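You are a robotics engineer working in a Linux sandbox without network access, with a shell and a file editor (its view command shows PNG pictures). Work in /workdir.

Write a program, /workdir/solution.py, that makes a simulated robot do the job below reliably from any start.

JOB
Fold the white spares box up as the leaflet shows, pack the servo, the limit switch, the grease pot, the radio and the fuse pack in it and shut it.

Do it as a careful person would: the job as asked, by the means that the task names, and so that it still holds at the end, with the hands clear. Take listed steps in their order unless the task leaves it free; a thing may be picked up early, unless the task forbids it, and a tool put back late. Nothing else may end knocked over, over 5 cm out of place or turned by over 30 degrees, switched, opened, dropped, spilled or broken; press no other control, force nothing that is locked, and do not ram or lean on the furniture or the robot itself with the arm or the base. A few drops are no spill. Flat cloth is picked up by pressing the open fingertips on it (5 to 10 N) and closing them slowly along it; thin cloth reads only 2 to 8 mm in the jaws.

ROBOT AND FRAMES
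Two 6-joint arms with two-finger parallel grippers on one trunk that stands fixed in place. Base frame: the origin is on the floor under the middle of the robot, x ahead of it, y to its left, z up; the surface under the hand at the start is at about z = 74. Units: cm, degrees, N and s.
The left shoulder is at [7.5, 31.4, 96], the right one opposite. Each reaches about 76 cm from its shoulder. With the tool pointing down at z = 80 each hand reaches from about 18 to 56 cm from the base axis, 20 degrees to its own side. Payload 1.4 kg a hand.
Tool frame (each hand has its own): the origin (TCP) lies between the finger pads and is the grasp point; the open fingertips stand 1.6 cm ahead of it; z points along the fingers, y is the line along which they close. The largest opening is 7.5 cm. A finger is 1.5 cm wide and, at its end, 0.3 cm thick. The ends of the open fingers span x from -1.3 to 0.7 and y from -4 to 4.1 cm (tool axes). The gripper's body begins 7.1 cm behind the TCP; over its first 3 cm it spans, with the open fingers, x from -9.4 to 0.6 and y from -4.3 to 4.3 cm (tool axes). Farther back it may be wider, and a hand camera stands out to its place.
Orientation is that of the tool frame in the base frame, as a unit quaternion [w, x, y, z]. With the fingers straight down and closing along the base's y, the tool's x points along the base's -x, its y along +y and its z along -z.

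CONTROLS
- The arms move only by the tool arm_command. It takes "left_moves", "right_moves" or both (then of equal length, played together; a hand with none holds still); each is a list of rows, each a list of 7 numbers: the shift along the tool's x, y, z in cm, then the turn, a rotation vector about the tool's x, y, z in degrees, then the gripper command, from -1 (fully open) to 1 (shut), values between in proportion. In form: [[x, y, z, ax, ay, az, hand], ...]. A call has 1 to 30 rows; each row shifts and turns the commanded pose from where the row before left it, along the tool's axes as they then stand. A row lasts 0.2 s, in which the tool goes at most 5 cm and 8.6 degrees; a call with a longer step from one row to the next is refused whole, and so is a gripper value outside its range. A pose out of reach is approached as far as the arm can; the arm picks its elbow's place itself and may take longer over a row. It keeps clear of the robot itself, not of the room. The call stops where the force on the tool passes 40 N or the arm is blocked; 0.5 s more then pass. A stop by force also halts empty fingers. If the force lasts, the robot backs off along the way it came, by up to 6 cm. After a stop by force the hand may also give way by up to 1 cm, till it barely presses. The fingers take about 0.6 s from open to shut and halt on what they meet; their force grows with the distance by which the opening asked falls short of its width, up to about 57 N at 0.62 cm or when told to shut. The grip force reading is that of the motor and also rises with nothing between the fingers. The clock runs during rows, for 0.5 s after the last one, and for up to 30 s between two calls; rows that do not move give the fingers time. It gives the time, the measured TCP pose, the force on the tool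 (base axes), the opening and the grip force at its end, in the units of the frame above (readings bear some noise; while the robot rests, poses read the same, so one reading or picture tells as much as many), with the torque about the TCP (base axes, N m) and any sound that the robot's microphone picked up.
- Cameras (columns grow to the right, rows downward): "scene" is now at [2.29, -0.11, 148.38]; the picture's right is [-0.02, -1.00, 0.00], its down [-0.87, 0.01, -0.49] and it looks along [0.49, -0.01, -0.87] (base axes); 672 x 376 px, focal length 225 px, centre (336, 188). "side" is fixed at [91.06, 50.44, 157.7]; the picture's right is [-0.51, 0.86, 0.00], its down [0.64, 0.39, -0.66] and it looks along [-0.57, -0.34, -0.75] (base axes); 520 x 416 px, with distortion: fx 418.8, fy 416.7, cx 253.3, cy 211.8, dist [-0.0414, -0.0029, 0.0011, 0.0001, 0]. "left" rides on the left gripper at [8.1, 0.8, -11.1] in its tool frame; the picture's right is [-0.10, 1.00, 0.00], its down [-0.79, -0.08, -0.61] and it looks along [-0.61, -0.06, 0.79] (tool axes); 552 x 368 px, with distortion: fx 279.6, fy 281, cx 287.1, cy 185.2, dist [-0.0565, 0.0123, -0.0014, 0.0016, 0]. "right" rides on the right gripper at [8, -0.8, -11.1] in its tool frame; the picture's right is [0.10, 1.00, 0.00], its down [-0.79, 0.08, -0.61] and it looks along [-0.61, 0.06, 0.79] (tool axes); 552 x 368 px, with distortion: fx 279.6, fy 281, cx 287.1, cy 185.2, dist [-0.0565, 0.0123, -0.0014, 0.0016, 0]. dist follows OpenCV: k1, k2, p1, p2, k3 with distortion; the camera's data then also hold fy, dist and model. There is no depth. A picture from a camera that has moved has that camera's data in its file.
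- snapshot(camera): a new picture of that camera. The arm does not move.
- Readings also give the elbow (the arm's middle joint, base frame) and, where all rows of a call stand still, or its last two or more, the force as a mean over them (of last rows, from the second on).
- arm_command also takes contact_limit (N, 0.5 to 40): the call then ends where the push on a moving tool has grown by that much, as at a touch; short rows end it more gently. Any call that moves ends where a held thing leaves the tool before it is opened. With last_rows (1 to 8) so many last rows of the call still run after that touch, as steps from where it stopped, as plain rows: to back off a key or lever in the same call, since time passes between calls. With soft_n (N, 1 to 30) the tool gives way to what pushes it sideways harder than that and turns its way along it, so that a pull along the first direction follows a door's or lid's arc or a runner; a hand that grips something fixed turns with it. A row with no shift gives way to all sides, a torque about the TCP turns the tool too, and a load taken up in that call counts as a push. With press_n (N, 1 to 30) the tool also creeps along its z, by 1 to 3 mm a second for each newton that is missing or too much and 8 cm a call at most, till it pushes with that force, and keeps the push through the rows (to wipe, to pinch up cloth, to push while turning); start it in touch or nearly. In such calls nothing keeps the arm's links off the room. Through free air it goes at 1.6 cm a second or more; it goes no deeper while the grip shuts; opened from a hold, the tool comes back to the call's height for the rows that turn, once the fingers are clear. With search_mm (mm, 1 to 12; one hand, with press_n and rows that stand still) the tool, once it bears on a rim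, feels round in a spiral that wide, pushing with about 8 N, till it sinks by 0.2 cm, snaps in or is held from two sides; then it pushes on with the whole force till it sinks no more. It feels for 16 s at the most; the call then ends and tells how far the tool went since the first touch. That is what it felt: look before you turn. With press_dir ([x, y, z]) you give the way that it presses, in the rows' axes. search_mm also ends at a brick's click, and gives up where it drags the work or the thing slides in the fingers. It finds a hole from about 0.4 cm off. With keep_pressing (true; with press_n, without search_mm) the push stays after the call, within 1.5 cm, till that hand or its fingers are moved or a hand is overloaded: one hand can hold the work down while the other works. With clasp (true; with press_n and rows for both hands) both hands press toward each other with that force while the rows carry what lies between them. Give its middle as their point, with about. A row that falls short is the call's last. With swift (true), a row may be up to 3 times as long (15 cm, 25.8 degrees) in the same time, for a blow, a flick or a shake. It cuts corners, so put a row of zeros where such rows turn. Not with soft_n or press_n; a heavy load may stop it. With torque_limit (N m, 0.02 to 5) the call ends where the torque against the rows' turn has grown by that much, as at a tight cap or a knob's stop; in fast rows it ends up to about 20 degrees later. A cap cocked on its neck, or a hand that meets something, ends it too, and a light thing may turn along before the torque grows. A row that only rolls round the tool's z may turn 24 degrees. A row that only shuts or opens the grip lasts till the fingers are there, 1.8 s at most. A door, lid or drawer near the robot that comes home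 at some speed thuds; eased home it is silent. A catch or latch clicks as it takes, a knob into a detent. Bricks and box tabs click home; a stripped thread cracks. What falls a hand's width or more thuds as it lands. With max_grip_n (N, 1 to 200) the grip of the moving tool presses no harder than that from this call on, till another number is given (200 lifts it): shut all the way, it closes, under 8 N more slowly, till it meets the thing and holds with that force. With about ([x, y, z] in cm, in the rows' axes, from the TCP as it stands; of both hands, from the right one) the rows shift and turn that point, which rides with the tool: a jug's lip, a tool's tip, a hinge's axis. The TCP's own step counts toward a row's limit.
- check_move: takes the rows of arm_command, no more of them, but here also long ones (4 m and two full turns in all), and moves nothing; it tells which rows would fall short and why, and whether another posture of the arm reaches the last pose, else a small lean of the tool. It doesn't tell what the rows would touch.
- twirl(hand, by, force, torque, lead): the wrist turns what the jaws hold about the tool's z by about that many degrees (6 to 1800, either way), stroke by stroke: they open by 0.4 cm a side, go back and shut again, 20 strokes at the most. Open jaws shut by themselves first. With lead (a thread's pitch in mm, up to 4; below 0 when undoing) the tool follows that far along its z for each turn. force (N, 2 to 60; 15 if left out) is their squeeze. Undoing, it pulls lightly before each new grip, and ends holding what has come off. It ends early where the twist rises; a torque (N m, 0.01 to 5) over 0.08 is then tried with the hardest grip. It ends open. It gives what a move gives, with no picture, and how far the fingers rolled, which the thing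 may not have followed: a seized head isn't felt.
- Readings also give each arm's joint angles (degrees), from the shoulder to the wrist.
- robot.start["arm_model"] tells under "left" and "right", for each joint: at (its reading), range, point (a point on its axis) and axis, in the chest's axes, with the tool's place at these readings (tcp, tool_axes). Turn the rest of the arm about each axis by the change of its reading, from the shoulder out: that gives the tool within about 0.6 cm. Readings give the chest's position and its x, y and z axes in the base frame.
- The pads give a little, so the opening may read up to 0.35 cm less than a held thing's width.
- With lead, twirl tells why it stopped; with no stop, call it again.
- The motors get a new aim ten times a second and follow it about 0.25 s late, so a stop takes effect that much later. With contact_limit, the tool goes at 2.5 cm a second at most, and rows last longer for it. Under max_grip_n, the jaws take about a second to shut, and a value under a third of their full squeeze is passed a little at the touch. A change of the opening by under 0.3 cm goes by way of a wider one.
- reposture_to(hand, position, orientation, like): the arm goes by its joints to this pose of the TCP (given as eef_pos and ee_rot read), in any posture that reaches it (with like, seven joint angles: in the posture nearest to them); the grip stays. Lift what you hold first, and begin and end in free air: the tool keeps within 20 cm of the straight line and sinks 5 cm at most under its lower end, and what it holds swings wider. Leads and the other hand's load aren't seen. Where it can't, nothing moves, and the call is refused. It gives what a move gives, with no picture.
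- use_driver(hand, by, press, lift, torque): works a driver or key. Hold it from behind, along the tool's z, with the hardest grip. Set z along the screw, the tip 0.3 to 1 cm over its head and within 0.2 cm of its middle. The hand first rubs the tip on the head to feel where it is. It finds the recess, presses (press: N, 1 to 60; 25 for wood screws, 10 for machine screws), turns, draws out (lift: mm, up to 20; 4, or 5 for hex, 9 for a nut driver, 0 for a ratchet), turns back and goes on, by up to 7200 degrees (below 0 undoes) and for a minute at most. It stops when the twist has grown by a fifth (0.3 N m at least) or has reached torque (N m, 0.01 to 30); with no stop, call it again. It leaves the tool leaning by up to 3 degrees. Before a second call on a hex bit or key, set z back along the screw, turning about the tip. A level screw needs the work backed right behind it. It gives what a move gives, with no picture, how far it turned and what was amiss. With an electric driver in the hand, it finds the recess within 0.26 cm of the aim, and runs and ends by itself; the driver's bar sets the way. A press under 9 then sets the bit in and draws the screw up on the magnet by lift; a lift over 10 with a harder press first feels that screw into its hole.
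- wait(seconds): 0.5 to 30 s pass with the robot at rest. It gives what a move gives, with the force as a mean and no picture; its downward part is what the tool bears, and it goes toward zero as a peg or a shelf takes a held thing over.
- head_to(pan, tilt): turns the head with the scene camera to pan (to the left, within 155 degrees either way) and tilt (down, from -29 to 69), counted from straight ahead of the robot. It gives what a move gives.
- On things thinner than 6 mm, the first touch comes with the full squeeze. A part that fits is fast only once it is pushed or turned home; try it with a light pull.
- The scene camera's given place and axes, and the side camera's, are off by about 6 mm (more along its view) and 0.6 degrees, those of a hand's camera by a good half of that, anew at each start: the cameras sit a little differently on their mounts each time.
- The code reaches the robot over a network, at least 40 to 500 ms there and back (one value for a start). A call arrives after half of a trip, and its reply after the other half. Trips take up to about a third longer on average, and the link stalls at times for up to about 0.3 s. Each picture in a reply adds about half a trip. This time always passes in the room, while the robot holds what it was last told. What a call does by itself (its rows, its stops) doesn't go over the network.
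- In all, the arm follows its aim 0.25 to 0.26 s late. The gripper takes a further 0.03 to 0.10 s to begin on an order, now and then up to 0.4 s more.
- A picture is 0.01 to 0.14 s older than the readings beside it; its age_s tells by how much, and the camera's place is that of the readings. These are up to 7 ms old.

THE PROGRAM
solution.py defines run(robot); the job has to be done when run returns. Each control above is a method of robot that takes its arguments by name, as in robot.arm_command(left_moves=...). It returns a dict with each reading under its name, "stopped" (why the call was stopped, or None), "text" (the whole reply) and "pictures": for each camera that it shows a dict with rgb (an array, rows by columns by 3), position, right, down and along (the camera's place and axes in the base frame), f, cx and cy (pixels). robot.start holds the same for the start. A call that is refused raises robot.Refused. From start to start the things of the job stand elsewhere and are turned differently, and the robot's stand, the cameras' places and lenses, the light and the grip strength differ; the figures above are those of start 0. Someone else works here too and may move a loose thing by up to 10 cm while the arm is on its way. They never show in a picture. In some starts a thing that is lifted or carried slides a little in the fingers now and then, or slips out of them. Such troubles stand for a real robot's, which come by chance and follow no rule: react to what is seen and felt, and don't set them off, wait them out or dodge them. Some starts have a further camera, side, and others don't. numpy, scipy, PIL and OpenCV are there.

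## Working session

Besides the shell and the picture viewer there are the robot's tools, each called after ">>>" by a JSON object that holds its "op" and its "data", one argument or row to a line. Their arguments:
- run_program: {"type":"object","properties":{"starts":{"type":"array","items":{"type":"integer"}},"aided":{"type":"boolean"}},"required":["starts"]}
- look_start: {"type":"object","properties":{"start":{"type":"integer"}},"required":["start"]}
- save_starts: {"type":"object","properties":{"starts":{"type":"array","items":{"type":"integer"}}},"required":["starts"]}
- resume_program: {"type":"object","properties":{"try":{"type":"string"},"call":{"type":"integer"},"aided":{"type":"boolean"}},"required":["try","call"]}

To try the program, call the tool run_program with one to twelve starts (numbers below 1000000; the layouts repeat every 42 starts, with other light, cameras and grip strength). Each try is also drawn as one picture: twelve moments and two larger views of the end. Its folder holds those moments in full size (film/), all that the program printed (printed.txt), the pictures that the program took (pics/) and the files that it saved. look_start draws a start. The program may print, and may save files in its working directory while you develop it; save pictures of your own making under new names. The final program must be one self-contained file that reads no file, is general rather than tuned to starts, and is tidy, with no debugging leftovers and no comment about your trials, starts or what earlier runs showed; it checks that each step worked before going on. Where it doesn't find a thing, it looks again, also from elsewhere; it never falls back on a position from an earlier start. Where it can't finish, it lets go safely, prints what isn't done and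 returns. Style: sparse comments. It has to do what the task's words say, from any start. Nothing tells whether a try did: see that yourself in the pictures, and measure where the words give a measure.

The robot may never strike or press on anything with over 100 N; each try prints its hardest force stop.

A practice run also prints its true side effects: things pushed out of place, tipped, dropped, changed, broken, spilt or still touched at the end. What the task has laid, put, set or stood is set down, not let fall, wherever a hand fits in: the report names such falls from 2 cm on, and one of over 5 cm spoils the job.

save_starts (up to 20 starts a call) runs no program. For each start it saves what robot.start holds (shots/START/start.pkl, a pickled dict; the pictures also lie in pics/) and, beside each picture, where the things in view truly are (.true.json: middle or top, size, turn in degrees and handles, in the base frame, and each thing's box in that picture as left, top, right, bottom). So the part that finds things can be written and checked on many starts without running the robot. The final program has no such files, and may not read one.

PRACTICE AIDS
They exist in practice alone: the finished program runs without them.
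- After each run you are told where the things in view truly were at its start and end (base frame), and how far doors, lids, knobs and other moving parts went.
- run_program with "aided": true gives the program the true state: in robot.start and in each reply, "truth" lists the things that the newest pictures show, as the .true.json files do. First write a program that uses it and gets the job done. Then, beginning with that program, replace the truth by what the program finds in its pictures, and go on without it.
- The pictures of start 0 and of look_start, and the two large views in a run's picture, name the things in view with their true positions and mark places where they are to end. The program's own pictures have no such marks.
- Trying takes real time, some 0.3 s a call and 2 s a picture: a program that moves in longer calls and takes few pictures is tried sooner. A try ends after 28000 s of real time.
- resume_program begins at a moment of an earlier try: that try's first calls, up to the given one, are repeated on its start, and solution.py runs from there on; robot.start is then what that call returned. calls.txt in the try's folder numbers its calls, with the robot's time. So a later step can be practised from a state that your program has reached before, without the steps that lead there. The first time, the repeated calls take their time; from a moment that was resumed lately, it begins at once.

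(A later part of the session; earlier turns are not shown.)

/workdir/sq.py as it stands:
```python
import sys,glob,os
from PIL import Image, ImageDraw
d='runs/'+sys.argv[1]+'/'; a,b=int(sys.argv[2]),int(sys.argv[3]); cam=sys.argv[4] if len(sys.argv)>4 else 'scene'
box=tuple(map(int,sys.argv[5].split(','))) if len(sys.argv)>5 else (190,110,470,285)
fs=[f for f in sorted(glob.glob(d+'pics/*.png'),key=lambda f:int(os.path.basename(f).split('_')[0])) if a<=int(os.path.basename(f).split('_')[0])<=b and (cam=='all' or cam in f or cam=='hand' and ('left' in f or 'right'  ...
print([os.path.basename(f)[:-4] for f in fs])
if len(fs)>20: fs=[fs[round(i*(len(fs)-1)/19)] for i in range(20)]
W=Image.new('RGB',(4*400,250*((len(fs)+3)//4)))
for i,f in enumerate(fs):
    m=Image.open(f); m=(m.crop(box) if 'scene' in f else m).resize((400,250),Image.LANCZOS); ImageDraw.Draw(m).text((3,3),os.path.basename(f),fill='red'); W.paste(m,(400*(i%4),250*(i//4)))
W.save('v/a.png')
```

View /workdir/v/a.png

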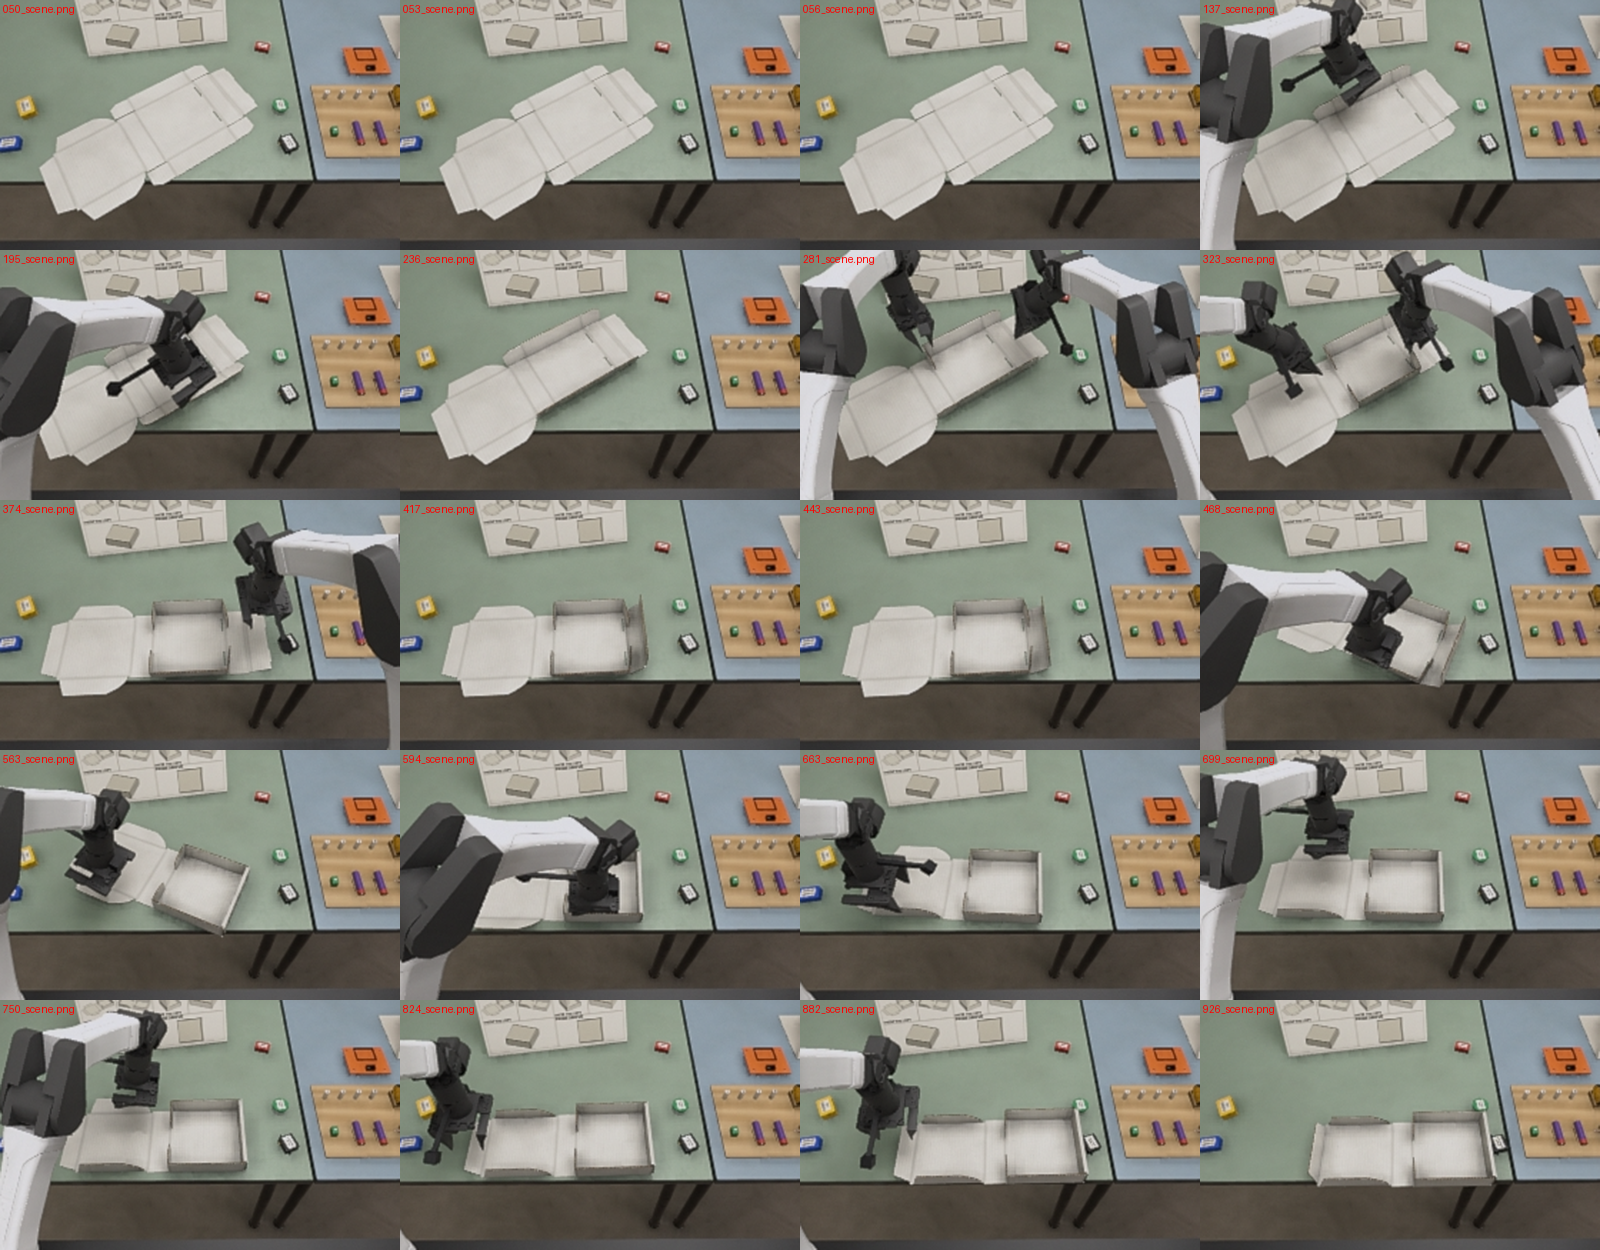

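```bash
cd /workdir && cat src/items.py; sed -n 215,345p src/folds.py; python3 sq.py 081_start1038 520 1000 all 150,120,430,295; tail -32 runs/081_start1038/calls.txt | tr '\n' ';'
```

```text
def floor_space(angles):
    """The corners of that part of the floor which the wings and the flap leave free as they come down."""
    left, right = (7.9 - 4.2 * sin(np.clip(angles['wing' + c] - 90, 0, 10)) for c in '-+')
    return np.array([(-left, -7.7), (right, 8.7)])


def picking_ways(name, P, square, slack):
    """Grips on a part that lies at P in the box frame. Square ones are fit for carrying it."""
    ways = []
    slants = [(pitch, 0) for pitch in (-15, 0, 12, 24, 33, 41, 45, 50)] + [(50, 0.9), (50, 1.6)]
    for twist, (pitch, short) in itertools.product(range(0, 360, 15), slants):
        across = abs(sin(twist)) > 0.7 or name == POT
        skew = 0 if name == POT else abs(wrap(twist, 90))
        if square and (skew or pitch > 41) or name == 'radio' and abs(sin(twist)) < 0.4:
            continue
        tip = (-short * sin(twist), short * cos(twist), 1.05 + 0.4 * (pitch > 45))
        grip = hand_pose(np.eye(4), tip, 1, 0, pitch, twist, at=vec(0.1, 0, 0.9 + 0.7 * (pitch > 45)))
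        span = PARTS[name][2][int(across)]
        cost = abs(pitch) / 12 + skew / 8 + 3 * short + 2 * (across == (name == 'limit switch'))
        ways.append(Way(cost, [shift(0, 0, 3.5) @ P @ grip, P @ grip], OPEN if skew else min(span + slack, OPEN), [name],
                        bend=0, grip=grip, span=span, kind=(pitch, across)))
    return ways


def packing_ways(name, pick, packed, angles, end):
    """Places on the floor for a part in this grip. The pot goes in the middle, the others in the corners at that end."""
    ways, width = [], round(pick.span + 0.6, 1)
    cloud, finger = hand_cloud(width)
    space = floor_space(angles) + ((0.9, 0.8), (-0.9, -1.6))
    angles = {**angles, **{ear: max(angles[ear], 90) + 4 for ear in ('back ear+', 'back ear-')}}

    def way_to(place, cost=0):
        return Way(pick.cost + cost, [place @ pick.grip, shift(0, 0, 7.5) @ place @ pick.grip], width,
                   only=pick.arm, margin=0.2, bend=0, pick=pick, place=place)

    for yaw in range(0, 360, 30 if name == POT else 90):
        turned = planar(0, 0, yaw, CARD)
        rim = apply(turned, outline(name))
        ideal = space - (rim[:, :2].min(0), rim[:, :2].max(0))
        low, high = ideal.copy()
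        for corner, axis in itertools.product((low, high), np.eye(2)):
            while abs(corner @ axis) > 2 and not way_to(shift(*corner * axis, 0) @ turned).clear(angles):
                corner -= 0.2 * np.sign(corner) * axis
        grid = np.array(list(itertools.product(*np.linspace(low, high, 21).T)))
        places = np.array([shift(u, v, 0) @ turned for u, v in grid])
        gap = gap_to(packed, spread(places, np.r_[outline(name), outline(name) / 2, apply(pick.grip, cloud[finger])]))
        if name == POT:
            cost = 1.5 * np.linalg.norm(grid - (0, 0.2 + 1.2 * end), axis=1)
        else:
            cost = 1.5 * (np.minimum(grid - ideal[0], ideal[1] - grid)[:, 0] + np.abs(grid[:, 1] - ideal[int(end > 0), 1]))
        cost += 8 * np.maximum(0.5 - gap, 0)
        tried = (way_to(places[i], cost[i]) for i in np.argsort(cost)[:150] if gap[i] > 0.1)
        ways += itertools.islice((way for way in tried if way.clear(angles)), 2)
    return ways


def leeway(name, P, angles):
    """How far a part at this pose of the box frame lies inside the way of the wings and the flap."""
    body = apply(P, outline(name) * (*np.divide(PARTS[name][0][:2], PARTS[name][2]), 1))[:, :2]
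    low, high = floor_space(angles)
    return min((body - low).min(), (high - body).min())


class Packer(Folder):
    def __init__(self, robot):
        super().__init__(robot)
        self.packed = {}

    def overviews(self):
        """Pictures of the table, from the head and then from the hands."""
        self.park()
        yield self.picture()
        for k, arm in itertools.product(range(4), self.arms):
            x, y = (self.B[:2, 3], (40, 30 * arm.side), (55, 20 * arm.side), (50, 50 * arm.side))[k]
            heading = bearing(y - arm.chain.points[0, 1], x - arm.chain.points[0, 0])
            goal = hand_pose(np.eye(4), (x, y, TABLE + 18), 1, 0, 30, heading + 90)
            if arm.room(goal[None])[0] > 3:
                self.travel({arm: goal}, 12, OPEN)
                yield self.picture(arm)
                self.park(arm)

    def spot(self, name, wrong=()):
        """Searches the table and the box for a part, but not at the wrong places."""
        areas = [(apply(self.B, middle), reach) for middle, reach in (((0, 0, 0), 60), ((0, 0, CARD), 12), ((0, 22, CARD), 14))]
        best = (0, None)
        for picture in self.overviews():
            best = max(best, *(sight_part(picture, name, *area, 0.3, wrong) for area in areas), key=lambda found: found[0])
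            if best[0] > 0.62:
                break
        if best[0] < 0.45:
            raise Trouble(f'the {name} was not found')
        return best[1]

    def close_look(self, arm, name, P):
        merit, P = sight_part(self.picture(arm), name, P[:3, 3], 12, 0.15)
        return P if merit > 0.55 else None

    def picks(self, name, square=True):
        """The grips on a part that are in reach, the best of each kind for each arm."""
        slack, margin = (1.0, 0.15) if self.in_box(name) else (2.2, 0.5)
        ways = [w for w in picking_ways(name, inv(self.B) @ self.loose[name], square, slack)
                if w.clearance(self.angles) > margin and gap_to(self.packed, apply(w.poses[1], hand_cloud(w.width)[0])) > 0.1]
        table = self.costs(ways, self.B[None], 3 if square else 0.5)[0]
        found = {}
        for j, k in zip(*np.unravel_index(np.argsort(table, None), table.shape)):
            if np.isfinite(table[j, k]) and (k, ways[j].kind) not in found:
                found[k, ways[j].kind] = Way(**{**vars(ways[j]), 'arm': self.arms[k], 'cost': table[j, k]})
        return list(found.values())

    def grasp(self, name, pick):
        """Looks at the part from just above it and shuts the jaws on it. Tells whether they hold it."""
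        arm, P = pick.arm, self.loose.pop(name)
        self.hover(arm, shift(0, 0, 3.5) @ P @ pick.grip, pick.width)
        seen = self.close_look(arm, name, P)
        if seen is None:
            return False
        turn = 0 if name == POT else wrap(yaw_of(seen) - yaw_of(P), 180)
        self.loose[name] = seen = planar(*seen[:2, 3], yaw_of(P) + turn, P[2, 3])
        if apart(seen, P)[0] > 1.5 or abs(turn) > 12:
            return False
        self.go(arm, shift(0, 0, 2.2) @ seen @ pick.grip, speed=5)
        self.settle(arm, 0.2)
        if not self.go(arm, seen @ pick.grip, speed=4):
            self.settle(arm, 0.2)
            self.jaws(arm, 0, rest=6, max_grip_n=30)
            if arm.width > 1.4:
                return True
        self.let_go(arm, pick.width)
        return False

    def free_move(self, pick, name, goal):
        """A short move for a part in this grip, to a free place within easy reach and clear of the box's slide to a goal."""
        arm, P, rim = pick.arm, self.loose[name], footprint(self.angles)
        grip, avoid, rim = P @ pick.grip, swept(self.B, goal, rim).reshape(-1, 3), apply(self.B, rim)
        low, high = np.minimum(self.bounds[0], P[:2, 3]) - 5, np.maximum(self.bounds[1], P[:2, 3]) + 5

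        def fitness(move):
            path = spread(np.array([shift(*s * move) @ P for s in np.arange(1, 7) / 6]), outline(name))
            end = path[-1, :, :2]
            hand = Way(0, [inv(self.B) @ shift(*s * move) @ grip for s in (0.33, 0.67, 1)], OPEN).clearance(self.angles)
            gaps = vec(self.part_gap(path, [name]).min(), np.linalg.norm(path[:, ::2, None] - rim, axis=-1).min() + 0.5, hand,
                       gap_to({name: shift(*move) @ P}, avoid), end[:, 0].min() - self.edge, np.min([end - low, high - end]))
            radius = np.linalg.norm((P[:3, 3] + move - arm.chain.points[0])[:2])
            room = arm.room((shift(*move) @ grip)[None])[0]
            return np.minimum(gaps, 1) @ (20, 20, 50, 20, 20, 20) + 2 * min(gaps.min(), 4) + min(room, 3) - abs(radius - 42)

        return max((r * vec(cos(a), sin(a), 0) for r in (2, 4, 8, 12, 16) for a in range(0, 360, 20)), key=fitness)

    def in_box(self, name):
        return np.abs((inv(self.B) @ self.loose[name])[:2, 3]).max() < 8

    def inward_move(self, name):
        """A short move for a held part, away from the walls."""
        P = inv(self.B) @ self.loose[name]

        def fitness(move):
            Q = shift(*move) @ P
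            return min(leeway(name, Q, self.angles), 0.9) + min(gap_to(self.packed, apply(Q, outline(name))), 0.3) - 0.1 * np.linalg.norm(move)

        return self.B[:3, :3] @ max((r * vec(cos(a), sin(a), 0) for r in (1, 1.5, 2) for a in range(0, 360, 15)), key=fitness)

    def shift_part(self, name, pick, move):
        arm = pick.arm
        if self.grasp(name, pick):
            start = arm.goal
            self.go(arm, *[shift(*(s * move + (0, 0, up))) @ start for s, up in ((0.15, 0.8), (1, 0.8), (1, 0))], speed=5, rest=2)
            self.let_go(arm, min(arm.width + 2, pick.width), 3.5)
            self.look(arm)
            self.note_part(name, self.close_look(arm, name, shift(*move) @ self.loose[name]))

    def unblock(self, name):
        """Slides the box off the line from the nearer shoulder to a part. Tells whether it lay on that line."""
        spot, rim = self.loose[name][:2, 3], footprint(self.angles)[::3]
        toward = min((arm.chain.points[0, :2] - spot for arm in self.arms), key=np.linalg.norm)
        line = spot + np.outer(np.arange(0, 25, 3), unit(toward))

        def overlap(B):
            return max(11 - np.linalg.norm(apply(B, rim)[:, None, :2] - line, axis=-1).min(), 0)

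        goal = min(self.places(), key=lambda place: place[1] + 10 * overlap(place[0]), default=[self.B])[0]
        helps = overlap(goal) < overlap(self.B) - 1.5
        if helps:
            self.slide_box(goal)
        return helps

    def bring_in_reach(self, name, needed):
        """Shifts a part that no upright grip reaches, or that lies in the box too near a wall."""
        shifts = [(pick, self.inward_move(name) if self.in_box(name) else self.free_move(pick, name, self.B))
                  for pick in self.picks(name, False)[:4]]
        useful = [(pick, move) for pick, move in shifts if self.in_box(name) or np.linalg.norm(move) > 5]
        if useful:
            self.shift_part(name, *useful[0])
        elif not self.unblock(name) and needed:
            if not shifts:
                raise Trouble(f'the {name} is out of reach')
            self.shift_part(name, *shifts[0])

    def in_the_way(self, name, goal):
        if name not in self.loose or self.in_box(name):
            return False
        rim, part = footprint(self.angles), {name: self.loose[name]}
        return gap_to(part, swept(self.B, goal, rim)).min() < min(0.3, gap_to(part, apply(self.B, rim)) - 0.3)

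    def check_parts(self):
        """Makes sure where the loose parts lie, as far as the head sees them."""
        self.park()
        picture = self.picture()
        for name, P in self.loose.items():
            if sight_part(picture, name, P[:3, 3], 1.5, 0.3)[0] < 0.4:
                merit, seen = sight_part(picture, name, P[:3, 3], 21, 0.3)
                self.loose[name] = seen if merit > 0.52 else P

    def slide_box(self, goal):
        """Takes the parts that the card would sweep along out of its way first."""
        if self.loose:
            self.check_parts()
        for _, name in itertools.product(range(3), PARTS):
            if name not in self.loose and name not in self.packed:
                self.note_part(name, self.spot(name))
            for pick in self.picks(name, False)[:1] if self.in_the_way(name, goal) else ():
                self.shift_part(name, pick, self.free_move(pick, name, goal))
        super().slide_box(goal)

    def note_part(self, name, P):
        """Counts a part that was seen at P as packed or loose."""
        self.loose.pop(name, None)
        if P is not None and leeway(name, inv(self.B) @ P, self.angles) > 0:
            self.packed[name] = inv(self.B) @ P
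        elif P is not None:
            self.loose[name] = P

    def lower_in(self, way):
        """Lowers a held part to its place on the floor. Tells whether it got there."""
        arm, goal = way.arm, self.B @ way.poses[0]
        self.go(arm, shift(0, 0, 5.8) @ goal, speed=6)
        self.settle(arm, 0.2)
        for above in (2.8, 1.2, -0.1):
            if self.go(arm, shift(0, 0, above) @ goal, speed=4) or arm.width < 1.4:
                return False
            if arm.force[2] > 12:
                return (arm.now - goal)[2, 3] < 1.3
            if above > 2:
                self.settle(arm, 0.15)
        return True

    def take_stock(self, picture, reach):
        """Updates where the packed parts lie. Returns those that the picture shows."""
        sightings = {name: sight_part(picture, name, (self.B @ P)[:3, 3], reach, 0.2) for name, P in self.packed.items()}
        seen = {name: inv(self.B) @ P for name, (merit, P) in sightings.items() if merit > 0.8}
        self.packed.update(seen)
        return seen

    def stow(self, name, way):
        """Carries the held part into the box and sets it down."""
        arm = way.arm
        del self.loose[name]
        arm.busy = True
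        for _ in range(4):
            self.travel({arm: self.B @ way.poses[1]}, self.height() + 0.6)
            if arm.width < 1.4:
                break
            self.take_stock(self.look(arm).views[0].picture, 8)
            better = self.best(self.places_for(name, way.pick)) or way
            if apart(better.place, way.place)[0] > 0.8 or apart(better.place, way.place)[1] > 1:
                way = better
                self.travel({arm: self.B @ way.poses[1]}, self.height() + 0.6)
            if self.lower_in(way):
                break
        if arm.width > 1.4:
            self.jaws(arm, arm.width + 1.0, rest=3)
        self.go(arm, shift(0, 0, 7) @ arm.goal, speed=6)
        self.jaws(arm, OPEN, rest=2, max_grip_n=200)
        self.take_stock(self.look(arm).views[0].picture, 2.5)
        self.note_part(name, self.close_look(arm, name, self.B @ way.place))
        arm.busy = False

    def places_for(self, name, pick):
        end, depths = -1 if pick.arm is self.front_arm() else 1, np.array([T[1, 3] for T in self.packed.values()])
        if name == POT:
            end = np.sign(depths.sum())
        elif (end * depths > 2.5).sum() > 1:
            end = -end
        return packing_ways(name, pick, self.packed, self.angles, end)

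    def packing_way(self, name, fussy):
        """The best way to pick a part up and put it in. Where there is none, it moves the box or a part instead."""
        picks = self.picks(name)
        ways = [way for pick in picks for way in self.places_for(name, pick)]
        upright = [way for way in ways if way.pick.kind[0] <= 24]
        neat = [way for way in upright if way.cost < way.pick.cost + 2.5]
        for options in filter(None, (neat, upright, not fussy and ways)):
            if self.best(options):
                return self.best(options)
            goal = None if self.in_box(name) else self.better_place([options])[1]
            if goal is not None:
                return self.slide_box(goal)
        if not upright and any(pick.kind[0] <= 12 for pick in picks) and POT in self.packed and not self.in_box(name):
            self.loose[POT] = self.B @ self.packed.pop(POT)  # it takes up the room, and is set down anew
            return self.pack(POT)
        return self.bring_in_reach(name, not (fussy and ways))

    def pack(self, name):
        wrong = []
        for attempt in range(10):
            if name not in self.loose:
                self.note_part(name, self.spot(name, wrong))
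            if name in self.packed:
                return
            before, way = self.loose[name], self.packing_way(name, attempt < 3)
            if way and self.grasp(name, way.pick):
                self.stow(name, way)
            elif way and name not in self.loose:
                wrong.append(before[:2, 3])
            if name in self.packed:
                return
        raise Trouble(f'the {name} could not be packed')
        return not stopped

    def inside(self, way):
        """How far inside the crease the inner fingertip stands."""
        return -apply(inv(self.B @ way.H) @ way.arm.now, TIP - vec(0, way.side * way.arm.width / 2, 0))[0] - way.origin

    def roll_to(self, way, roll, width, jaws=None, pull=0.3, **options):
        """Rolls the hand about its inner fingertip, and keeps that one's push up."""
        way.sunk += 0.7 * self.sinking(way.arm)
        way.roll = roll
        goal = shift(0, 0, -way.sunk) @ self.B @ rolled(way, way.anchor + pull, roll, width)
        options.setdefault('load', tip_loads(way, 0))
        return self.go(way.arm, goal, speed=2.5, width=jaws or width, **options)

    def bear(self, way):
        """Puts the whole load on the inner fingertip."""
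        before = way.arm.goal[2, 3]
        stopped = self.press(way.arm, tip_loads(way, 0))
        way.sunk = way.level = way.sunk + before - way.arm.goal[2, 3]
        return stopped

    def prise(self, way):
        """Rolls the hand while its jaws pinch the edge of a flap that lies flat."""
        arm = way.arm
        jaws = arm.width - 2
        for roll, force, load in ((TOED, 7, arm.load), (0, 14, tip_loads(way, 0))):
            if self.roll_to(way, roll, arm.width - 0.05, jaws, 0.1 * (roll > TOED), load=load, rest=2 * (roll == TOED), max_grip_n=force):
                return False
            if arm.squeeze < 1.5:
                return False
        way.sunk += 0.7 * self.sinking(arm)
        way.roll = way.top
        arc = [rolled(way, way.anchor + 0.1, roll, arm.width - 0.4 * (roll / 30) ** 2) for roll in np.linspace(0, way.top, 5)[1:]]
        return not self.go(arm, *shift(0, 0, -way.sunk) @ self.B @ np.array(arc), speed=6.5, width=jaws, max_grip_n=18)

    def roll_up(self, way, most):
        """Rolls the hand while its jaws press on a raised flap's edge; lays the flap over once the edge has slid up the pad."""
        arm = way.arm
        for roll in np.linspace(LEVEL, way.top, 5):
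            steep = np.degrees(np.arcsin(min(sin(way.angle) + way.anchor / way.length * sin(roll - LEVEL), sin(79))))
            width = way.anchor * cos(roll) + way.length * cos(steep)
            jaws = max(width - 1.2, way.anchor * cos(roll) + 0.85)
            force = 12 if steep > 52 else 8.5
            if roll == LEVEL:
                stopped = self.roll_to(way, roll, width, jaws, load=arm.load, rest=4, max_grip_n=force) or self.bear(way)
            else:
                stopped = self.roll_to(way, roll, width, jaws if jaws < arm.opening - 0.32 else arm.opening, max_grip_n=force)
            if stopped:
                return False
        inside = self.inside(way)
        if arm.width - inside * cos(roll) > way.length * cos(64) or inside < 2.6:
            return True
        radius = min(0.75 * way.length, inside * sin(way.top))
        for angle in np.arange(roll + 85, most + 12, 12).clip(0, most):
            turned = about_crease(np.eye(4), angle)
            tip, edge = (apply(turned, (r, 0, z))[[0, 2]] + (inside, -CARD) for r, z in ((radius, 0), (way.length, CARD)))
            if edge @ tip < 0:
                break
            if self.roll_to(way, bearing(tip[1], tip[0]), np.linalg.norm(tip), pull=0.8, max_grip_n=30):
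                return False
        return True

    def sweep(self, way, most):
        """Works a flap up as far as one placing of the hand allows, and keeps it there so that the fold sets."""
        arm = way.arm
        if self.set_down(way) and (self.prise(way) if way.angle < 8 else self.roll_up(way, most)):
            self.take(self.robot.wait(seconds=5))
            span = min(way.anchor + way.length + 0.3, OPEN)
            steps = ((way.roll, arm.width + 0.5, way.sunk - 0.1), (way.roll / 2, span, way.level - 0.15), (4, span, way.level - 0.3))
            self.go(arm, *[(shift(0, 0, -sunk) @ self.B @ rolled(way, way.anchor, r, w), w) for r, w, sunk in steps],
                    speed=7, load=arm.load / 2)
        else:
            self.jaws(arm, min(arm.width + 2, OPEN), max_grip_n=200)
        self.lift_off(arm, way.length + 1)

    def stand_up(self, way, length, angle, rise=0.0):
        """Takes a half raised flap between the jaws, which set it upright as they shut."""
        arm, H = way.arm, self.B @ way.H
        depth = min(length * sin(angle) - 0.25, 2.4)
        low = length * sin(angle) + CARD / 2 - depth
        ends = length * cos(angle), low * cos(angle) / sin(angle)
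        outer = max(ends) + (0.7 if angle < 45 else 1.3)
        inner = min(ends) - 1.3 if angle > 30 else -0.5
        self.approach(arm, hand_pose(H, ((outer + inner) / 2, 0, low), way.side, 0, way.pitch), depth + 1, outer - inner)
        self.jaws(arm, 0, rest=3, max_grip_n=9)
        tips = [((length - depth / sin(a) / 2) * cos(a), 0, (length + rise) * sin(a) + CARD / 2 - depth)
                for a in np.linspace(angle, 90, 5)[1:]]
        self.go(arm, *[hand_pose(H, tip, way.side, 0, way.pitch) for tip in tips], speed=2.5, max_grip_n=22)
        self.jaws(arm, 0, rest=2, max_grip_n=200)
        return arm.squeeze > 10 and GRIPPED < arm.width < 0.45

    def fold_ear(self, name, way, hold):
        arm, path = way.arm, self.B @ way.path
        self.hold_down(hold)
        self.approach(arm, self.B @ way.poses[1], 3, 4.0)
        self.go(arm, (path[0], 1.5), (path[0], 0), speed=3, rest=4, max_grip_n=200)
        changed = {PANELS[name][0]: (30, 100)}
        if arm.width > GRIPPED:
            self.go(arm, *path[1:12], speed=8)
            changed = {name: (55 if arm.width > GRIPPED else -10, 120)}
            self.take(self.robot.wait(seconds=4))
            self.go(arm, *path[12:], speed=8)
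        self.let_go(arm)
        self.release(hold.arm)
        self.look(arm, changed=changed)

    def raise_flap(self, name, most, enough, later=()):
        """Folds up a flap that lies on the table, till it rests at enough degrees. A way that gains nothing is dropped."""
        dropped, stops = set(), self.force_stops
        for _ in range(16):
            before = self.angles[name]
            if before >= enough - len(dropped):
                return
            ways = sweeping_ways(name, self.angles)
            ahead = later or [sweeping_ways(name, {**self.angles, name: 75})]
            try:
                way = self.choose([w for w in ways if (w.side, w.pitch) not in dropped], later=ahead)
            except Trouble:
                way = self.choose(ways, later=ahead)
            way.force = max((26 if before < 8 else 25) - 3 * (self.force_stops - stops), 17)
            self.sweep(way, most)
            laid_over = way.roll != way.top
            highest = 0 if way.roll < 5 else 45 if before < 8 else 50 if not most else 0.62 * most + 1 if laid_over else 72
            self.look(way.arm, changed={name: (0, max(before + 15, highest))})
            if self.angles[name] < before + 2:
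                dropped.add((way.side, way.pitch))
        raise Trouble(f'the {name} did not fold up')

    def let_go(self, arm, width=2.5, rise=4.5):
        self.jaws(arm, width, rest=2)
        self.go(arm, shift(0, 0, rise) @ arm.goal)
['549_right', '550_scene', '587_right', '588_scene', '603_right', '604_scene', '620_left', '621_scene', '637_left', '638_scene', '655_left', '656_scene', '676_left', '677_scene', '697_left', '698_scene', '714_left', '715_scene']
650 1426.0 s arm_command;651 1432.0 s wait;652 1433.7 s arm_command;653 1435.6 s arm_command;654 1436.1 s snapshot;655 1436.7 s snapshot;656 1440.7 s arm_command;657 1442.1 s arm_command;658 1443.2 s arm_command;659 1444.3 s arm_command;660 1445.7 s arm_command;661 1447.4 s arm_command;662 1449.2 s arm_command;663 1451.0 s arm_command;664 1452.2 s arm_command;665 1453.9 s arm_command;666 1455.8 s arm_command;667 1458.3 s arm_command;668 1464.2 s wait;669 1466.4 s arm_command;670 1468.3 s arm_command;671 1468.8 s snapshot;672 1469.4 s snapshot;673 1473.5 s arm_command;674 1474.7 s reposture_to;675 1476.0 s arm_command;676 1477.2 s reposture_to;677 1478.6 s arm_command;678 1480.1 s arm_command;679 1482.4 s arm_command;680 1483.5 s reposture_to;681 1486.3 s arm_command;
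```

View /workdir/v/a.png

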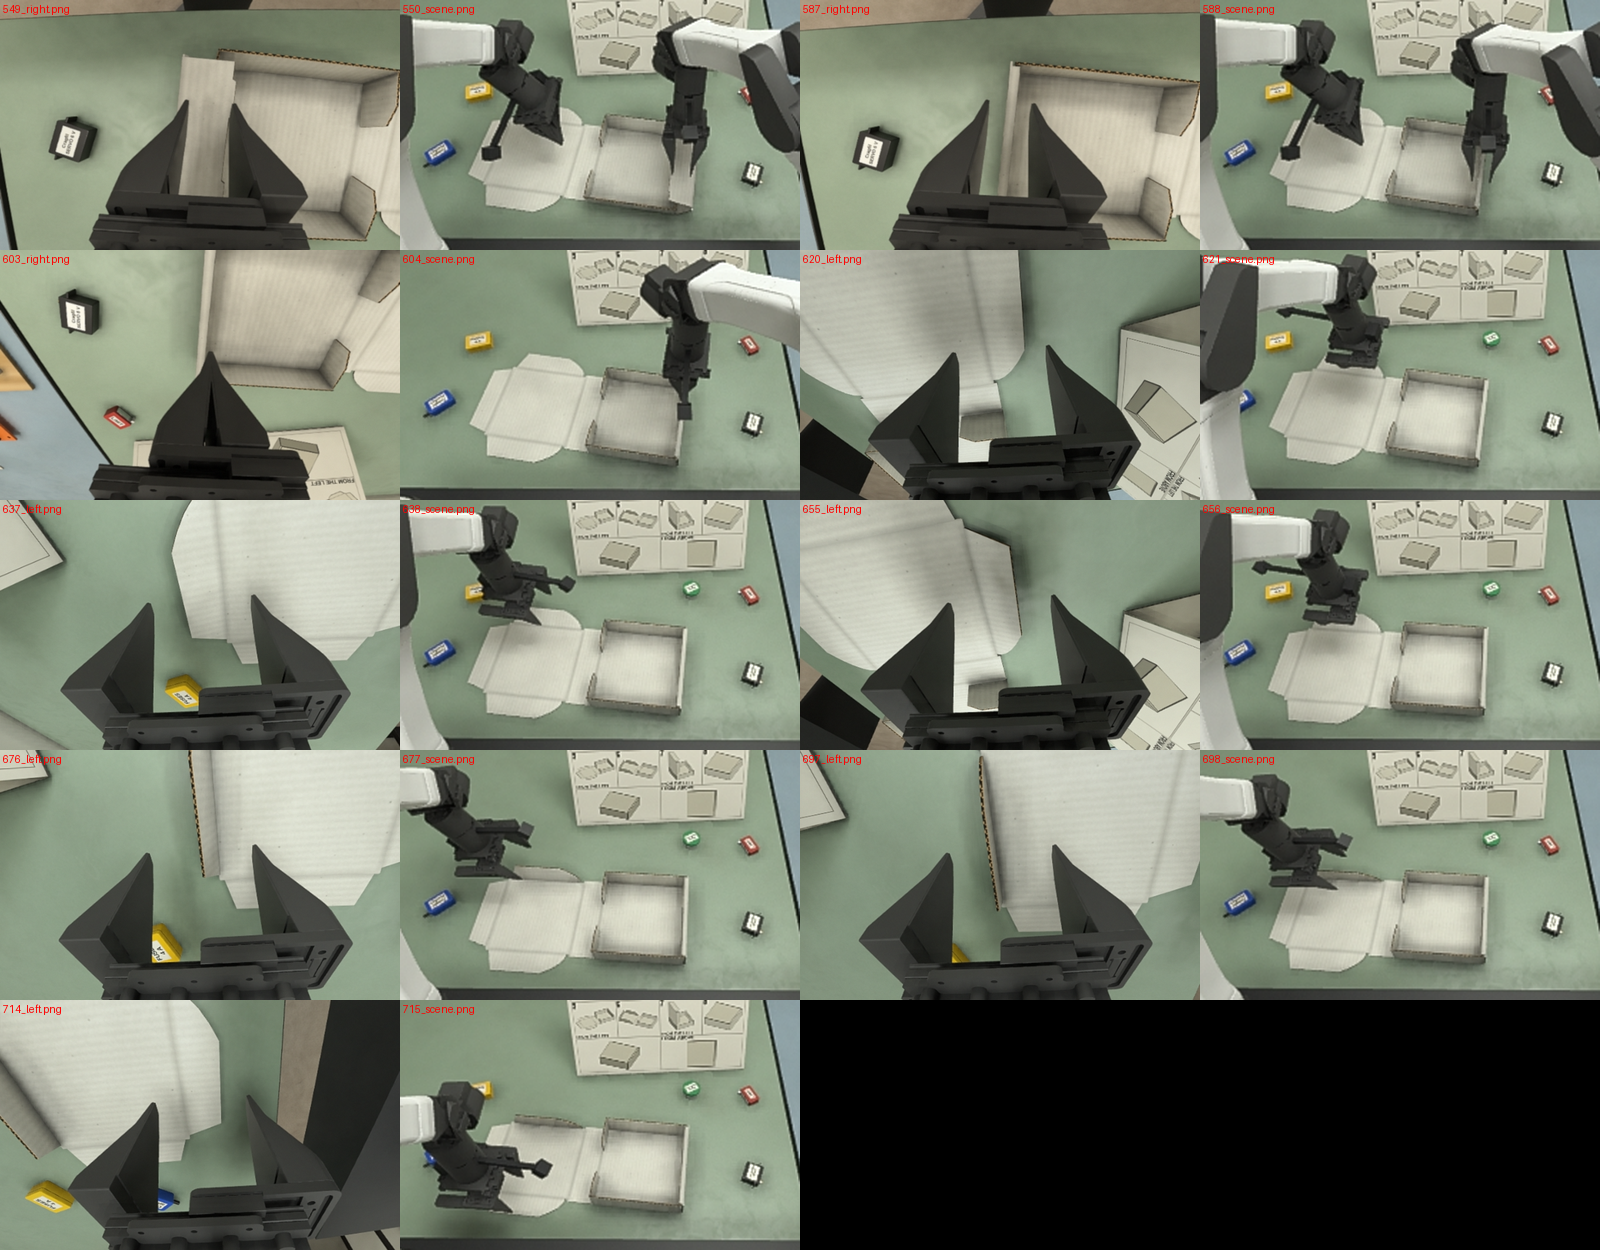

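```bash
cd /workdir && cat src/motion.py; cat runs/081_start1038/pics/714_left.json; echo; sed -n 345,440p src/folds.py
```

```text
TIP = vec(0.2, 0, 1.52)
OPEN = 7.5
STIFFNESS = vec(470, 620, 450, 60, 24, 21)  # of the joints, in N cm a degree


def hand_pieces(width):
    """The corners of the hand's convex pieces in the tool frame: two fingers, body, camera and wrist."""
    w = width / 2
    finger = [(0.6, w, 1.6), (-0.3, w + 0.3, 1.6), (0.6, w + 1, -1.4), (-3.2, w + 0.6, -1.4), (-8.5, w + 1.6, -5.5),
              (0.6, w + 1.6, -5.5), (0.6, w, -7), (-8.5, w, -7)]
    halves = [[(-9.4, 5.2, -7.1), (0.6, 5.2, -7.1), (-9.4, 5.2, -10), (0.6, 5.2, -10), (-8, 3, -14), (-0.8, 3, -14)],
              [(0.6, 1.5, -12), (6, 2.6, -9), (10.3, 2.6, -10), (9, 2.6, -14)],
              [(-8, 3, -14), (-0.8, 3, -14), (-8, 4, -27), (-0.8, 4, -27)]]
    mirror = vec(1, -1, 1)
    return [np.array(finger), finger * mirror] + [np.r_[half, half * mirror] for half in halves]


def hand_points(width):
    return np.concatenate(hand_pieces(width))


@functools.lru_cache(None)
def hand_cloud(width):
    """Points all over the hand, and which of them belong to the fingers."""
    clouds = []
    for corners in hand_pieces(width):
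        P = np.concatenate([np.linspace(a, b, int(np.linalg.norm(b - a)) + 2) for a, b in itertools.combinations(corners, 2)])
        P = np.r_[corners, P]
        clouds.append(np.r_[corners, P[np.unique(np.floor(P / 2), axis=0, return_index=True)[1]]])
    cloud = np.concatenate(clouds)
    return cloud, np.arange(len(cloud)) < len(clouds[0]) + len(clouds[1])


def spread(poses, points):
    """The points carried by each of an array of poses."""
    return points @ np.swapaxes(poses[..., :3, :3], -1, -2) + poses[..., None, :3, 3]


def hand_pose(frame, tip, side, roll=0.0, pitch=0.0, twist=0.0, at=TIP):
    """A tool pose in some frame: the jaws close along its x and the camera is toward side times its y.

    roll leans the hand's body toward -x and pitch leans it toward the camera; twist turns it all about the upright.
    """
    R = rot((0, 0, twist)) @ rot((0, -roll, 0)) @ rot((-side * pitch, 0, 0)) @ rot((0, 0, 90 * side)) @ rot((180, 0, 0))
    return frame @ pose(R, np.asarray(tip, float) - R @ at)


def reading(reply, hand):
    w, x, y, z = reply[hand + '_ee_rot']
    return pose(Rotation.from_quat([x, y, z, w]).as_matrix(), reply[hand + '_eef_pos'])


class Arm:
    """One arm. goal and now are true poses; aim and read are what the robot takes them for."""

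    def __init__(self, hand, start):
        self.hand = hand
        self.side = 1 if hand == 'left' else -1
        self.chain = Chain(start['arm_model'][hand], pose(np.array(start['chest axes']).T, start['chest position']))
        self.offsets = np.zeros(6)
        self.mount_error = np.eye(4)
        self.update(start)
        self.start_afresh()
        self.opening = OPEN
        self.busy = False

    def update(self, reply):
        self.read = reading(reply, self.hand)
        self.joints = reply[self.hand + '_joint angles']
        self.q = np.array(self.joints)[self.chain.used]
        self.width = reply[self.hand + '_width']
        self.squeeze = reply[self.hand + '_gripper_force']
        self.force = np.array(reply[self.hand + '_wrist_force'])

    def start_afresh(self):
        self.aim, self.goal, self.trim, self.load = self.read, self.now, np.zeros(3), np.zeros(2)
        self.unsure = True

    def correction(self, q, offsets):
        return self.chain.forward(q + offsets) @ inv(self.chain.forward(q))

    @property
    def now(self):
        return self.correction(self.q, self.offsets) @ self.read

    def command(self):
        """The aim that brings the hand to its goal while the two fingertips bear down with their load."""
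        q = self.chain.inverse(self.goal)[0]
        _, points, axes = self.chain.frames(q)
        tips = apply(self.goal, TIP + np.outer((-1, 1), (0, self.opening / 2, 0)))
        torque = sum((np.cross(tip - points, (0, 0, load)) * axes).sum(1) for tip, load in zip(tips, self.load))
        return shift(*self.trim) @ self.correction(q, -self.offsets - torque / STIFFNESS) @ self.goal

    def rows(self, track):
        rows = []
        for self.goal, self.opening, self.load in track:
            step = inv(self.aim) @ self.command()
            move, turn = step[:3, 3], unrot(step[:3, :3])
            move = move * min(1, 4.95 / (np.linalg.norm(move) + 1e-9))
            turn = turn * min(1, 8.55 / (np.linalg.norm(turn) + 1e-9))
            self.aim = self.aim @ pose(rot(turn), move)
            rows.append([float(x) for x in (*move, *turn, np.clip(1 - 2 * self.opening / OPEN, -1, 1))])
        return rows

    def balls(self):
        """Balls (x, y, z, radius) that fill the arm from shoulder to wrist."""
        joints = self.chain.frames(self.q + self.offsets)[1][1:5]
        return [(*p, 4.5) for a, b in zip(joints, joints[1:]) for p in np.linspace(a, b, 12)]

    def room(self, poses, width=OPEN, bend=0):
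        """For each pose, the degrees left to a joint's limit or the elbow's least bend; below 0 where the trunk is in the way."""
        q, room = self.chain.inverse(poses)
        q = q - self.offsets
        room = np.minimum(room, np.minimum(self.chain.hi[3] - q[..., 3], q[..., 2] - self.chain.straight - bend))
        P = spread(poses, hand_points(width))
        trunk = np.maximum(P[..., 0] - 16.5, P[..., 2] - 93).min(-1)
        shoulder = (np.linalg.norm(P[..., :2] - self.chain.points[0, :2], axis=-1) - 11).min(-1)
        return np.minimum(room, 4 * np.minimum(trunk, shoulder))

    def raised(self, T, height):
        """The pose lifted till all of the hand is above height; drawn in or tipped outward where the arm needs that."""
        inward = unit(np.r_[self.chain.points[0, :2] - T[:2, 3], 0])
        best, least = None, np.inf
        for back, tip in itertools.product(range(0, 13, 2), range(0, 49, 4)):
            if back + tip / 4 < least:
                U = shift(*back * inward) @ turn_about(T[:3, 3], tip * np.cross((0, 0, 1), inward)) @ T
                U = shift(0, 0, max(0, TABLE + height - apply(U, hand_points(OPEN))[:, 2].min())) @ U
                room = self.room(np.array([blend(T, U, 0.5), U]))
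                cost = back + tip / 4 + 10 * np.maximum((1, 2.9) - room, 0).sum()
                if cost < least:
                    best, least = U, cost
        return best


class Rig:
    """Both arms and the cameras."""

    def __init__(self, robot):
        self.robot = robot
        self.arms = [Arm(h, robot.start) for h in HANDS]
        self.scene_error = np.eye(4)
        self.heard = ''
        self.force_stops = 0

    def other(self, arm):
        return self.arms[self.arms[0] is arm]

    def take(self, reply):
        for arm in self.arms:
            arm.update(reply)
        self.heard += reply.get('heard') or ''
        return reply

    def play(self, tracks, carrying=False, **options):
        """Runs lists of (true pose, opening, load), one entry a row. Returns why it ended early, or None."""
        n = max(len(t) for t in tracks.values())
        tracks = {arm: t + [t[-1]] * (n - len(t)) for arm, t in tracks.items()}
        first, repeats = 0, 2
        while first < n:
            moves = {arm.hand + '_moves': arm.rows(track[first:first + 30]) for arm, track in tracks.items()}
            reply = self.take(self.robot.arm_command(**moves, **options))
            trouble = reply['stopped']
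            self.force_stops += 'force' in (trouble or '')
            for arm in self.arms:
                short = [line for line in reply['text'].split('\n') if line.startswith(arm.hand + ' hand')]
                if reply['stopped'] or short and (np.array(apart(arm.aim, arm.read)) > (2, 5)).any():
                    arm.start_afresh()
                    trouble = trouble or short[0]
                arm.unsure |= bool(short)
            lost = re.search(r'row (\d+).*held thing left', trouble or '')
            if trouble and (carrying or not lost):
                return trouble
            repeats -= bool(lost)
            first += int(lost.group(1)) - (repeats >= 0) if lost else 30
        return None

    def track(self, arm, goals, speed, width=None, rest=0, load=None):
        """Rows through the goals at speed cm a second, the opening going evenly to each (pose, opening)."""
        rows, A, w = [], arm.goal, arm.opening if width is None else width
        for goal in goals:
            B, w1 = goal if isinstance(goal, tuple) else (goal, w)
            cm, degrees = apart(A, B)
            n = max(1, int(np.ceil(max(5 * cm / speed, degrees / min(7.5, speed)) - 0.05)))
            rows += [(blend(A, B, i / n), w + (w1 - w) * i / n) for i in range(1, n + 1)]
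            A, w = B, w1
        rows += [(A, w)] * rest
        loads = np.linspace(arm.load, arm.load if load is None else load, len(rows) + 1)[1:]
        return [(*row, share) for row, share in zip(rows, loads)]

    def go(self, arm, *goals, speed=10.0, width=None, rest=0, load=None, **options):
        return self.play({arm: self.track(arm, goals, speed, width, rest, load)}, **options)

    def jaws(self, arm, width, rest=3, **options):
        return self.go(arm, width=width, rest=rest, **options)

    def settle(self, arm, within=0.12):
        """Trims the aim till the hand stands where it was sent."""
        gain, last = 0.9, np.zeros(3)
        for _ in range(3):
            miss = apply(arm.goal, TIP) - apply(arm.now, TIP)
            if np.abs(miss).max() < within:
                break
            gain, last = gain * (0.45 if miss @ last < -0.4 * last @ last else 1), miss
            arm.trim = np.clip(arm.trim + gain * miss, -1.2, 1.2)
            self.go(arm, rest=1)

    def press(self, arm, load, gap=0.0):
        """Lowers the hand by the gap that is left, and makes its two fingertips bear down with these forces."""
        stopped = gap and self.go(arm, shift(0, 0, -gap - 0.15) @ arm.goal, speed=2.5)
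        deeper = 0.02 * (sum(load) - max(arm.load.sum(), arm.force[2]))
        stopped = stopped or self.go(arm, shift(0, 0, -deeper) @ arm.goal, load=np.array(load, float), rest=3)
        for _ in range(3):
            if stopped or abs(self.sinking(arm)) < 0.14:
                break
            stopped = self.go(arm, shift(0, 0, -self.sinking(arm)) @ arm.goal, speed=2.5)
        return stopped

    def sinking(self, arm):
        """How much deeper a hand has to go to bear down with its load."""
        return float(np.clip((arm.load.sum() - arm.force[2]) / 22, -0.3, 0.3))

    def route(self, arm, goal, height, width):
        """Rows up to where all of the hand is above height, over by the joints, and down to the goal."""
        for extra in (0, 2, 4, 7):
            A, B = arm.raised(arm.goal, height + extra), arm.raised(goal, height + extra)
            qa, qb = arm.chain.inverse(np.array([A, B]))[0]
            n = int(np.ceil(max(apart(A, B)[0] / 1.5, np.abs(qb - qa).max() / 3, 1)))
            way = [arm.chain.forward(qa + (qb - qa) * i / n) for i in range(1, n + 1)]
            if min(apply(T, hand_points(OPEN))[:, 2].min() for T in way) > TABLE + height - 1:
                break
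        kept = [A]
        for T, after in zip(way, way[1:]):
            cm, degrees = apart(kept[-1], after)
            if cm > 4.2 or degrees > 7.5:
                kept.append(T)
        rows = self.track(arm, [A], 14)
        n = int(np.ceil(apart(B, goal)[0] / 2.2)) + 1
        way = kept[1:] + [blend(B, goal, 1 - (1 - i / n) ** 1.6) for i in range(n + 1)]
        return rows + [(T, arm.opening if width is None else width, np.zeros(2)) for T in way]

    def pin_aim(self, arm, goal=None):
        """Rows are steps from the commanded pose; after a stop this makes that pose known again, here or at a near goal."""
        arm.start_afresh()
        if goal is not None:
            arm.goal = goal
            arm.aim = arm.command()
        x, y, z, w = map(float, Rotation.from_matrix(arm.aim[:3, :3]).as_quat())
        try:
            self.take(self.robot.reposture_to(hand=arm.hand, position=arm.aim[:3, 3].tolist(), orientation=[w, x, y, z],
                                              like=list(arm.joints)))
            arm.unsure = False
        except self.robot.Refused:
            arm.start_afresh()

    def travel(self, goals, height, width=None):
        """Takes each arm to its goal over everything that is lower than height."""
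        for _ in range(3):
            for arm in goals:
                arm.trim = np.zeros(3)
                if arm.unsure:
                    self.pin_aim(arm)
            self.play({arm: self.route(arm, goal, height, width) for arm, goal in goals.items()})
            for arm, goal in goals.items():
                if arm.unsure and (np.array(apart(arm.now, goal)) < (5, 12)).all():
                    self.pin_aim(arm, goal)
            goals = {arm: goal for arm, goal in goals.items() if (np.array(apart(arm.now, goal)) > (1.8, 5)).any()}
            if not goals:
                return
            for arm in goals:
                arm.start_afresh()
        raise Trouble('a hand did not get where it was sent')

    def picture(self, arm=None):
        """A picture from an arm's camera or else from the head's, with its pose corrected."""
        name = arm.hand if arm else 'scene'
        picture = Picture(self.robot.snapshot(camera=name)['pictures'][name])
        if arm:
            picture.T = arm.correction(arm.q, arm.offsets) @ picture.given @ arm.mount_error
        else:
            picture.T = picture.given @ self.scene_error
        picture.balls = [ball for other in self.arms if other is not arm for ball in other.balls()]
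        return picture
{"position": [25.07, 19.01, 93.6], "right": [-0.9903, 0.1298, 0.0508], "down": [0.134, 0.7873, 0.6017], "along": [0.0381, 0.6027, -0.7971], "f": 279.6, "cx": 287.1, "cy": 185.2, "fy": 281.0, "dist": [-0.0565, 0.0123, -0.0014, 0.0016, 0], "model": "radial", "age_s": 0.02}
        self.go(arm, shift(0, 0, rise) @ arm.goal)

    def front_arm(self):
        return self.arms[int(self.B[1, 1] > 0)]

    def back_arm(self):
        return self.other(self.front_arm())

    def hold_down(self, way, force=14):
        self.approach(way.arm, shift(0, 0, 0.4) @ self.B @ way.poses[0], 1.5, 0.0)
        self.press(way.arm, (force / 2, force / 2), 0.4)
        way.arm.busy = True

    def seat_top(self, way):
        """Presses the top of the front wall down as far as it goes, and keeps the box held by it."""
        self.hold_down(way, 16)
        for force in (14, 9):
            self.press(way.arm, (force, force))
            self.take(self.robot.wait(seconds=4))

    def release(self, arm):
        self.lift_off(arm, 7)
        arm.busy = False

    def lift_front(self, way, hold):
        """Creases the roll-over and draws the front wall up by it."""
        arm, start = way.arm, max(self.angles['front'], 0)
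        self.hold_down(hold)
        held = self.stand_up(way, panel_length('roll'), start + self.angles['roll'], 0.5)
        if held:
            grip = inv(self.B) @ arm.goal
            bend = [(start * (1 - s), way.lean * s) for s in np.linspace(0, 1, 7)[1:]]
            for part, seconds in ((bend, 6), ([(a, way.lean) for a in np.linspace(0, 85, 9)[1:]], 4)):
                self.go(arm, *[self.B @ carried(grip, start, *angles) for angles in part], speed=5)
                self.take(self.robot.wait(seconds=seconds))
            held = arm.width > GRIPPED
            self.go(arm, *[self.B @ carried(grip, start, a, way.lean) for a in (72, 60, 48)], speed=6)
        self.jaws(arm, 3.0, rest=2)
        self.go(arm, arm.goal @ shift(0, 0, -4.5))
        self.release(hold.arm)
        self.look(arm, changed={'front': (25, 65), 'roll': (40, 90)} if held else {'front': (0, 60), 'roll': (0, 90)})
        if self.angles['roll'] < 25:
            self.angles['roll'] = min(self.angles['roll'], 7)  # too low for the jaws: it has to be prised up further

    def roll_over(self, way):
        """Folds the roll-over down over the ears. Tells whether it went in without a jam."""
        arm, path = way.arm, [(self.B @ T, width) for T, width in way.path]
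        self.approach(arm, path[0][0], 2, path[0][1])
        if self.angles['front'] < 44:
            self.go(arm, *[(T, 0.0) for T in self.B @ way.shove], speed=6)
            self.take(self.robot.wait(seconds=6))
            self.go(arm, self.B @ way.shove[0], path[0], speed=7)
        self.go(arm, *path[1:4], speed=4, max_grip_n=200)
        for goal in path[4:]:
            if arm.squeeze > 6 and arm.width > 4.8:
                return False
            self.go(arm, goal, speed=3)
            for _ in range(3):
                if max(arm.force[2], arm.squeeze) < 21:
                    break
                self.take(self.robot.wait(seconds=3))
            if arm.force[2] > 26:
                return False
            arm.trim = arm.trim + 0.7 * vec(1, 1, arm.force[2] < 17) * (apply(arm.goal, TIP) - apply(arm.now, TIP))
        return True

    def click_in(self, way):
        """Holds the roll-over in with the jaws, and presses on its top with the hand's body."""
        arm = way.arm
        for width in (0.86, 0.78, 0.92):
            self.jaws(arm, 0.6, rest=16)
            arm.trim = np.zeros(3)
            self.go(arm, self.B @ way.seat, speed=5, width=1.4)
            self.settle(arm, 0.25)
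            self.jaws(arm, width, rest=5)
            self.go(arm, rest=28, press_n=30, press_dir=(-arm.read[2, :3]).tolist())
            self.jaws(arm, 1.3, rest=10)
            self.pin_aim(arm)
            if 'click' in self.heard:
                return

    def tuck_roll(self, way, hold):
        """Folds the roll-over down and presses its tabs into their slots. Tells whether they clicked."""
        self.hold_down(hold)
        self.heard = ''
        if self.roll_over(way):
            self.click_in(way)
        self.let_go(way.arm, max(way.arm.width + 1.5, 3.0), 7)
        self.release(hold.arm)
        clicked = 'click' in self.heard
        if clicked:
            self.angles.update({'front': 90, 'roll': 180, 'side+': 89, 'side-': 89, 'front ear+': 90, 'front ear-': 90})
        self.look(way.arm, changed=None if clicked else {'front': (0, 95), 'roll': (30, 135)})
        return clicked
```

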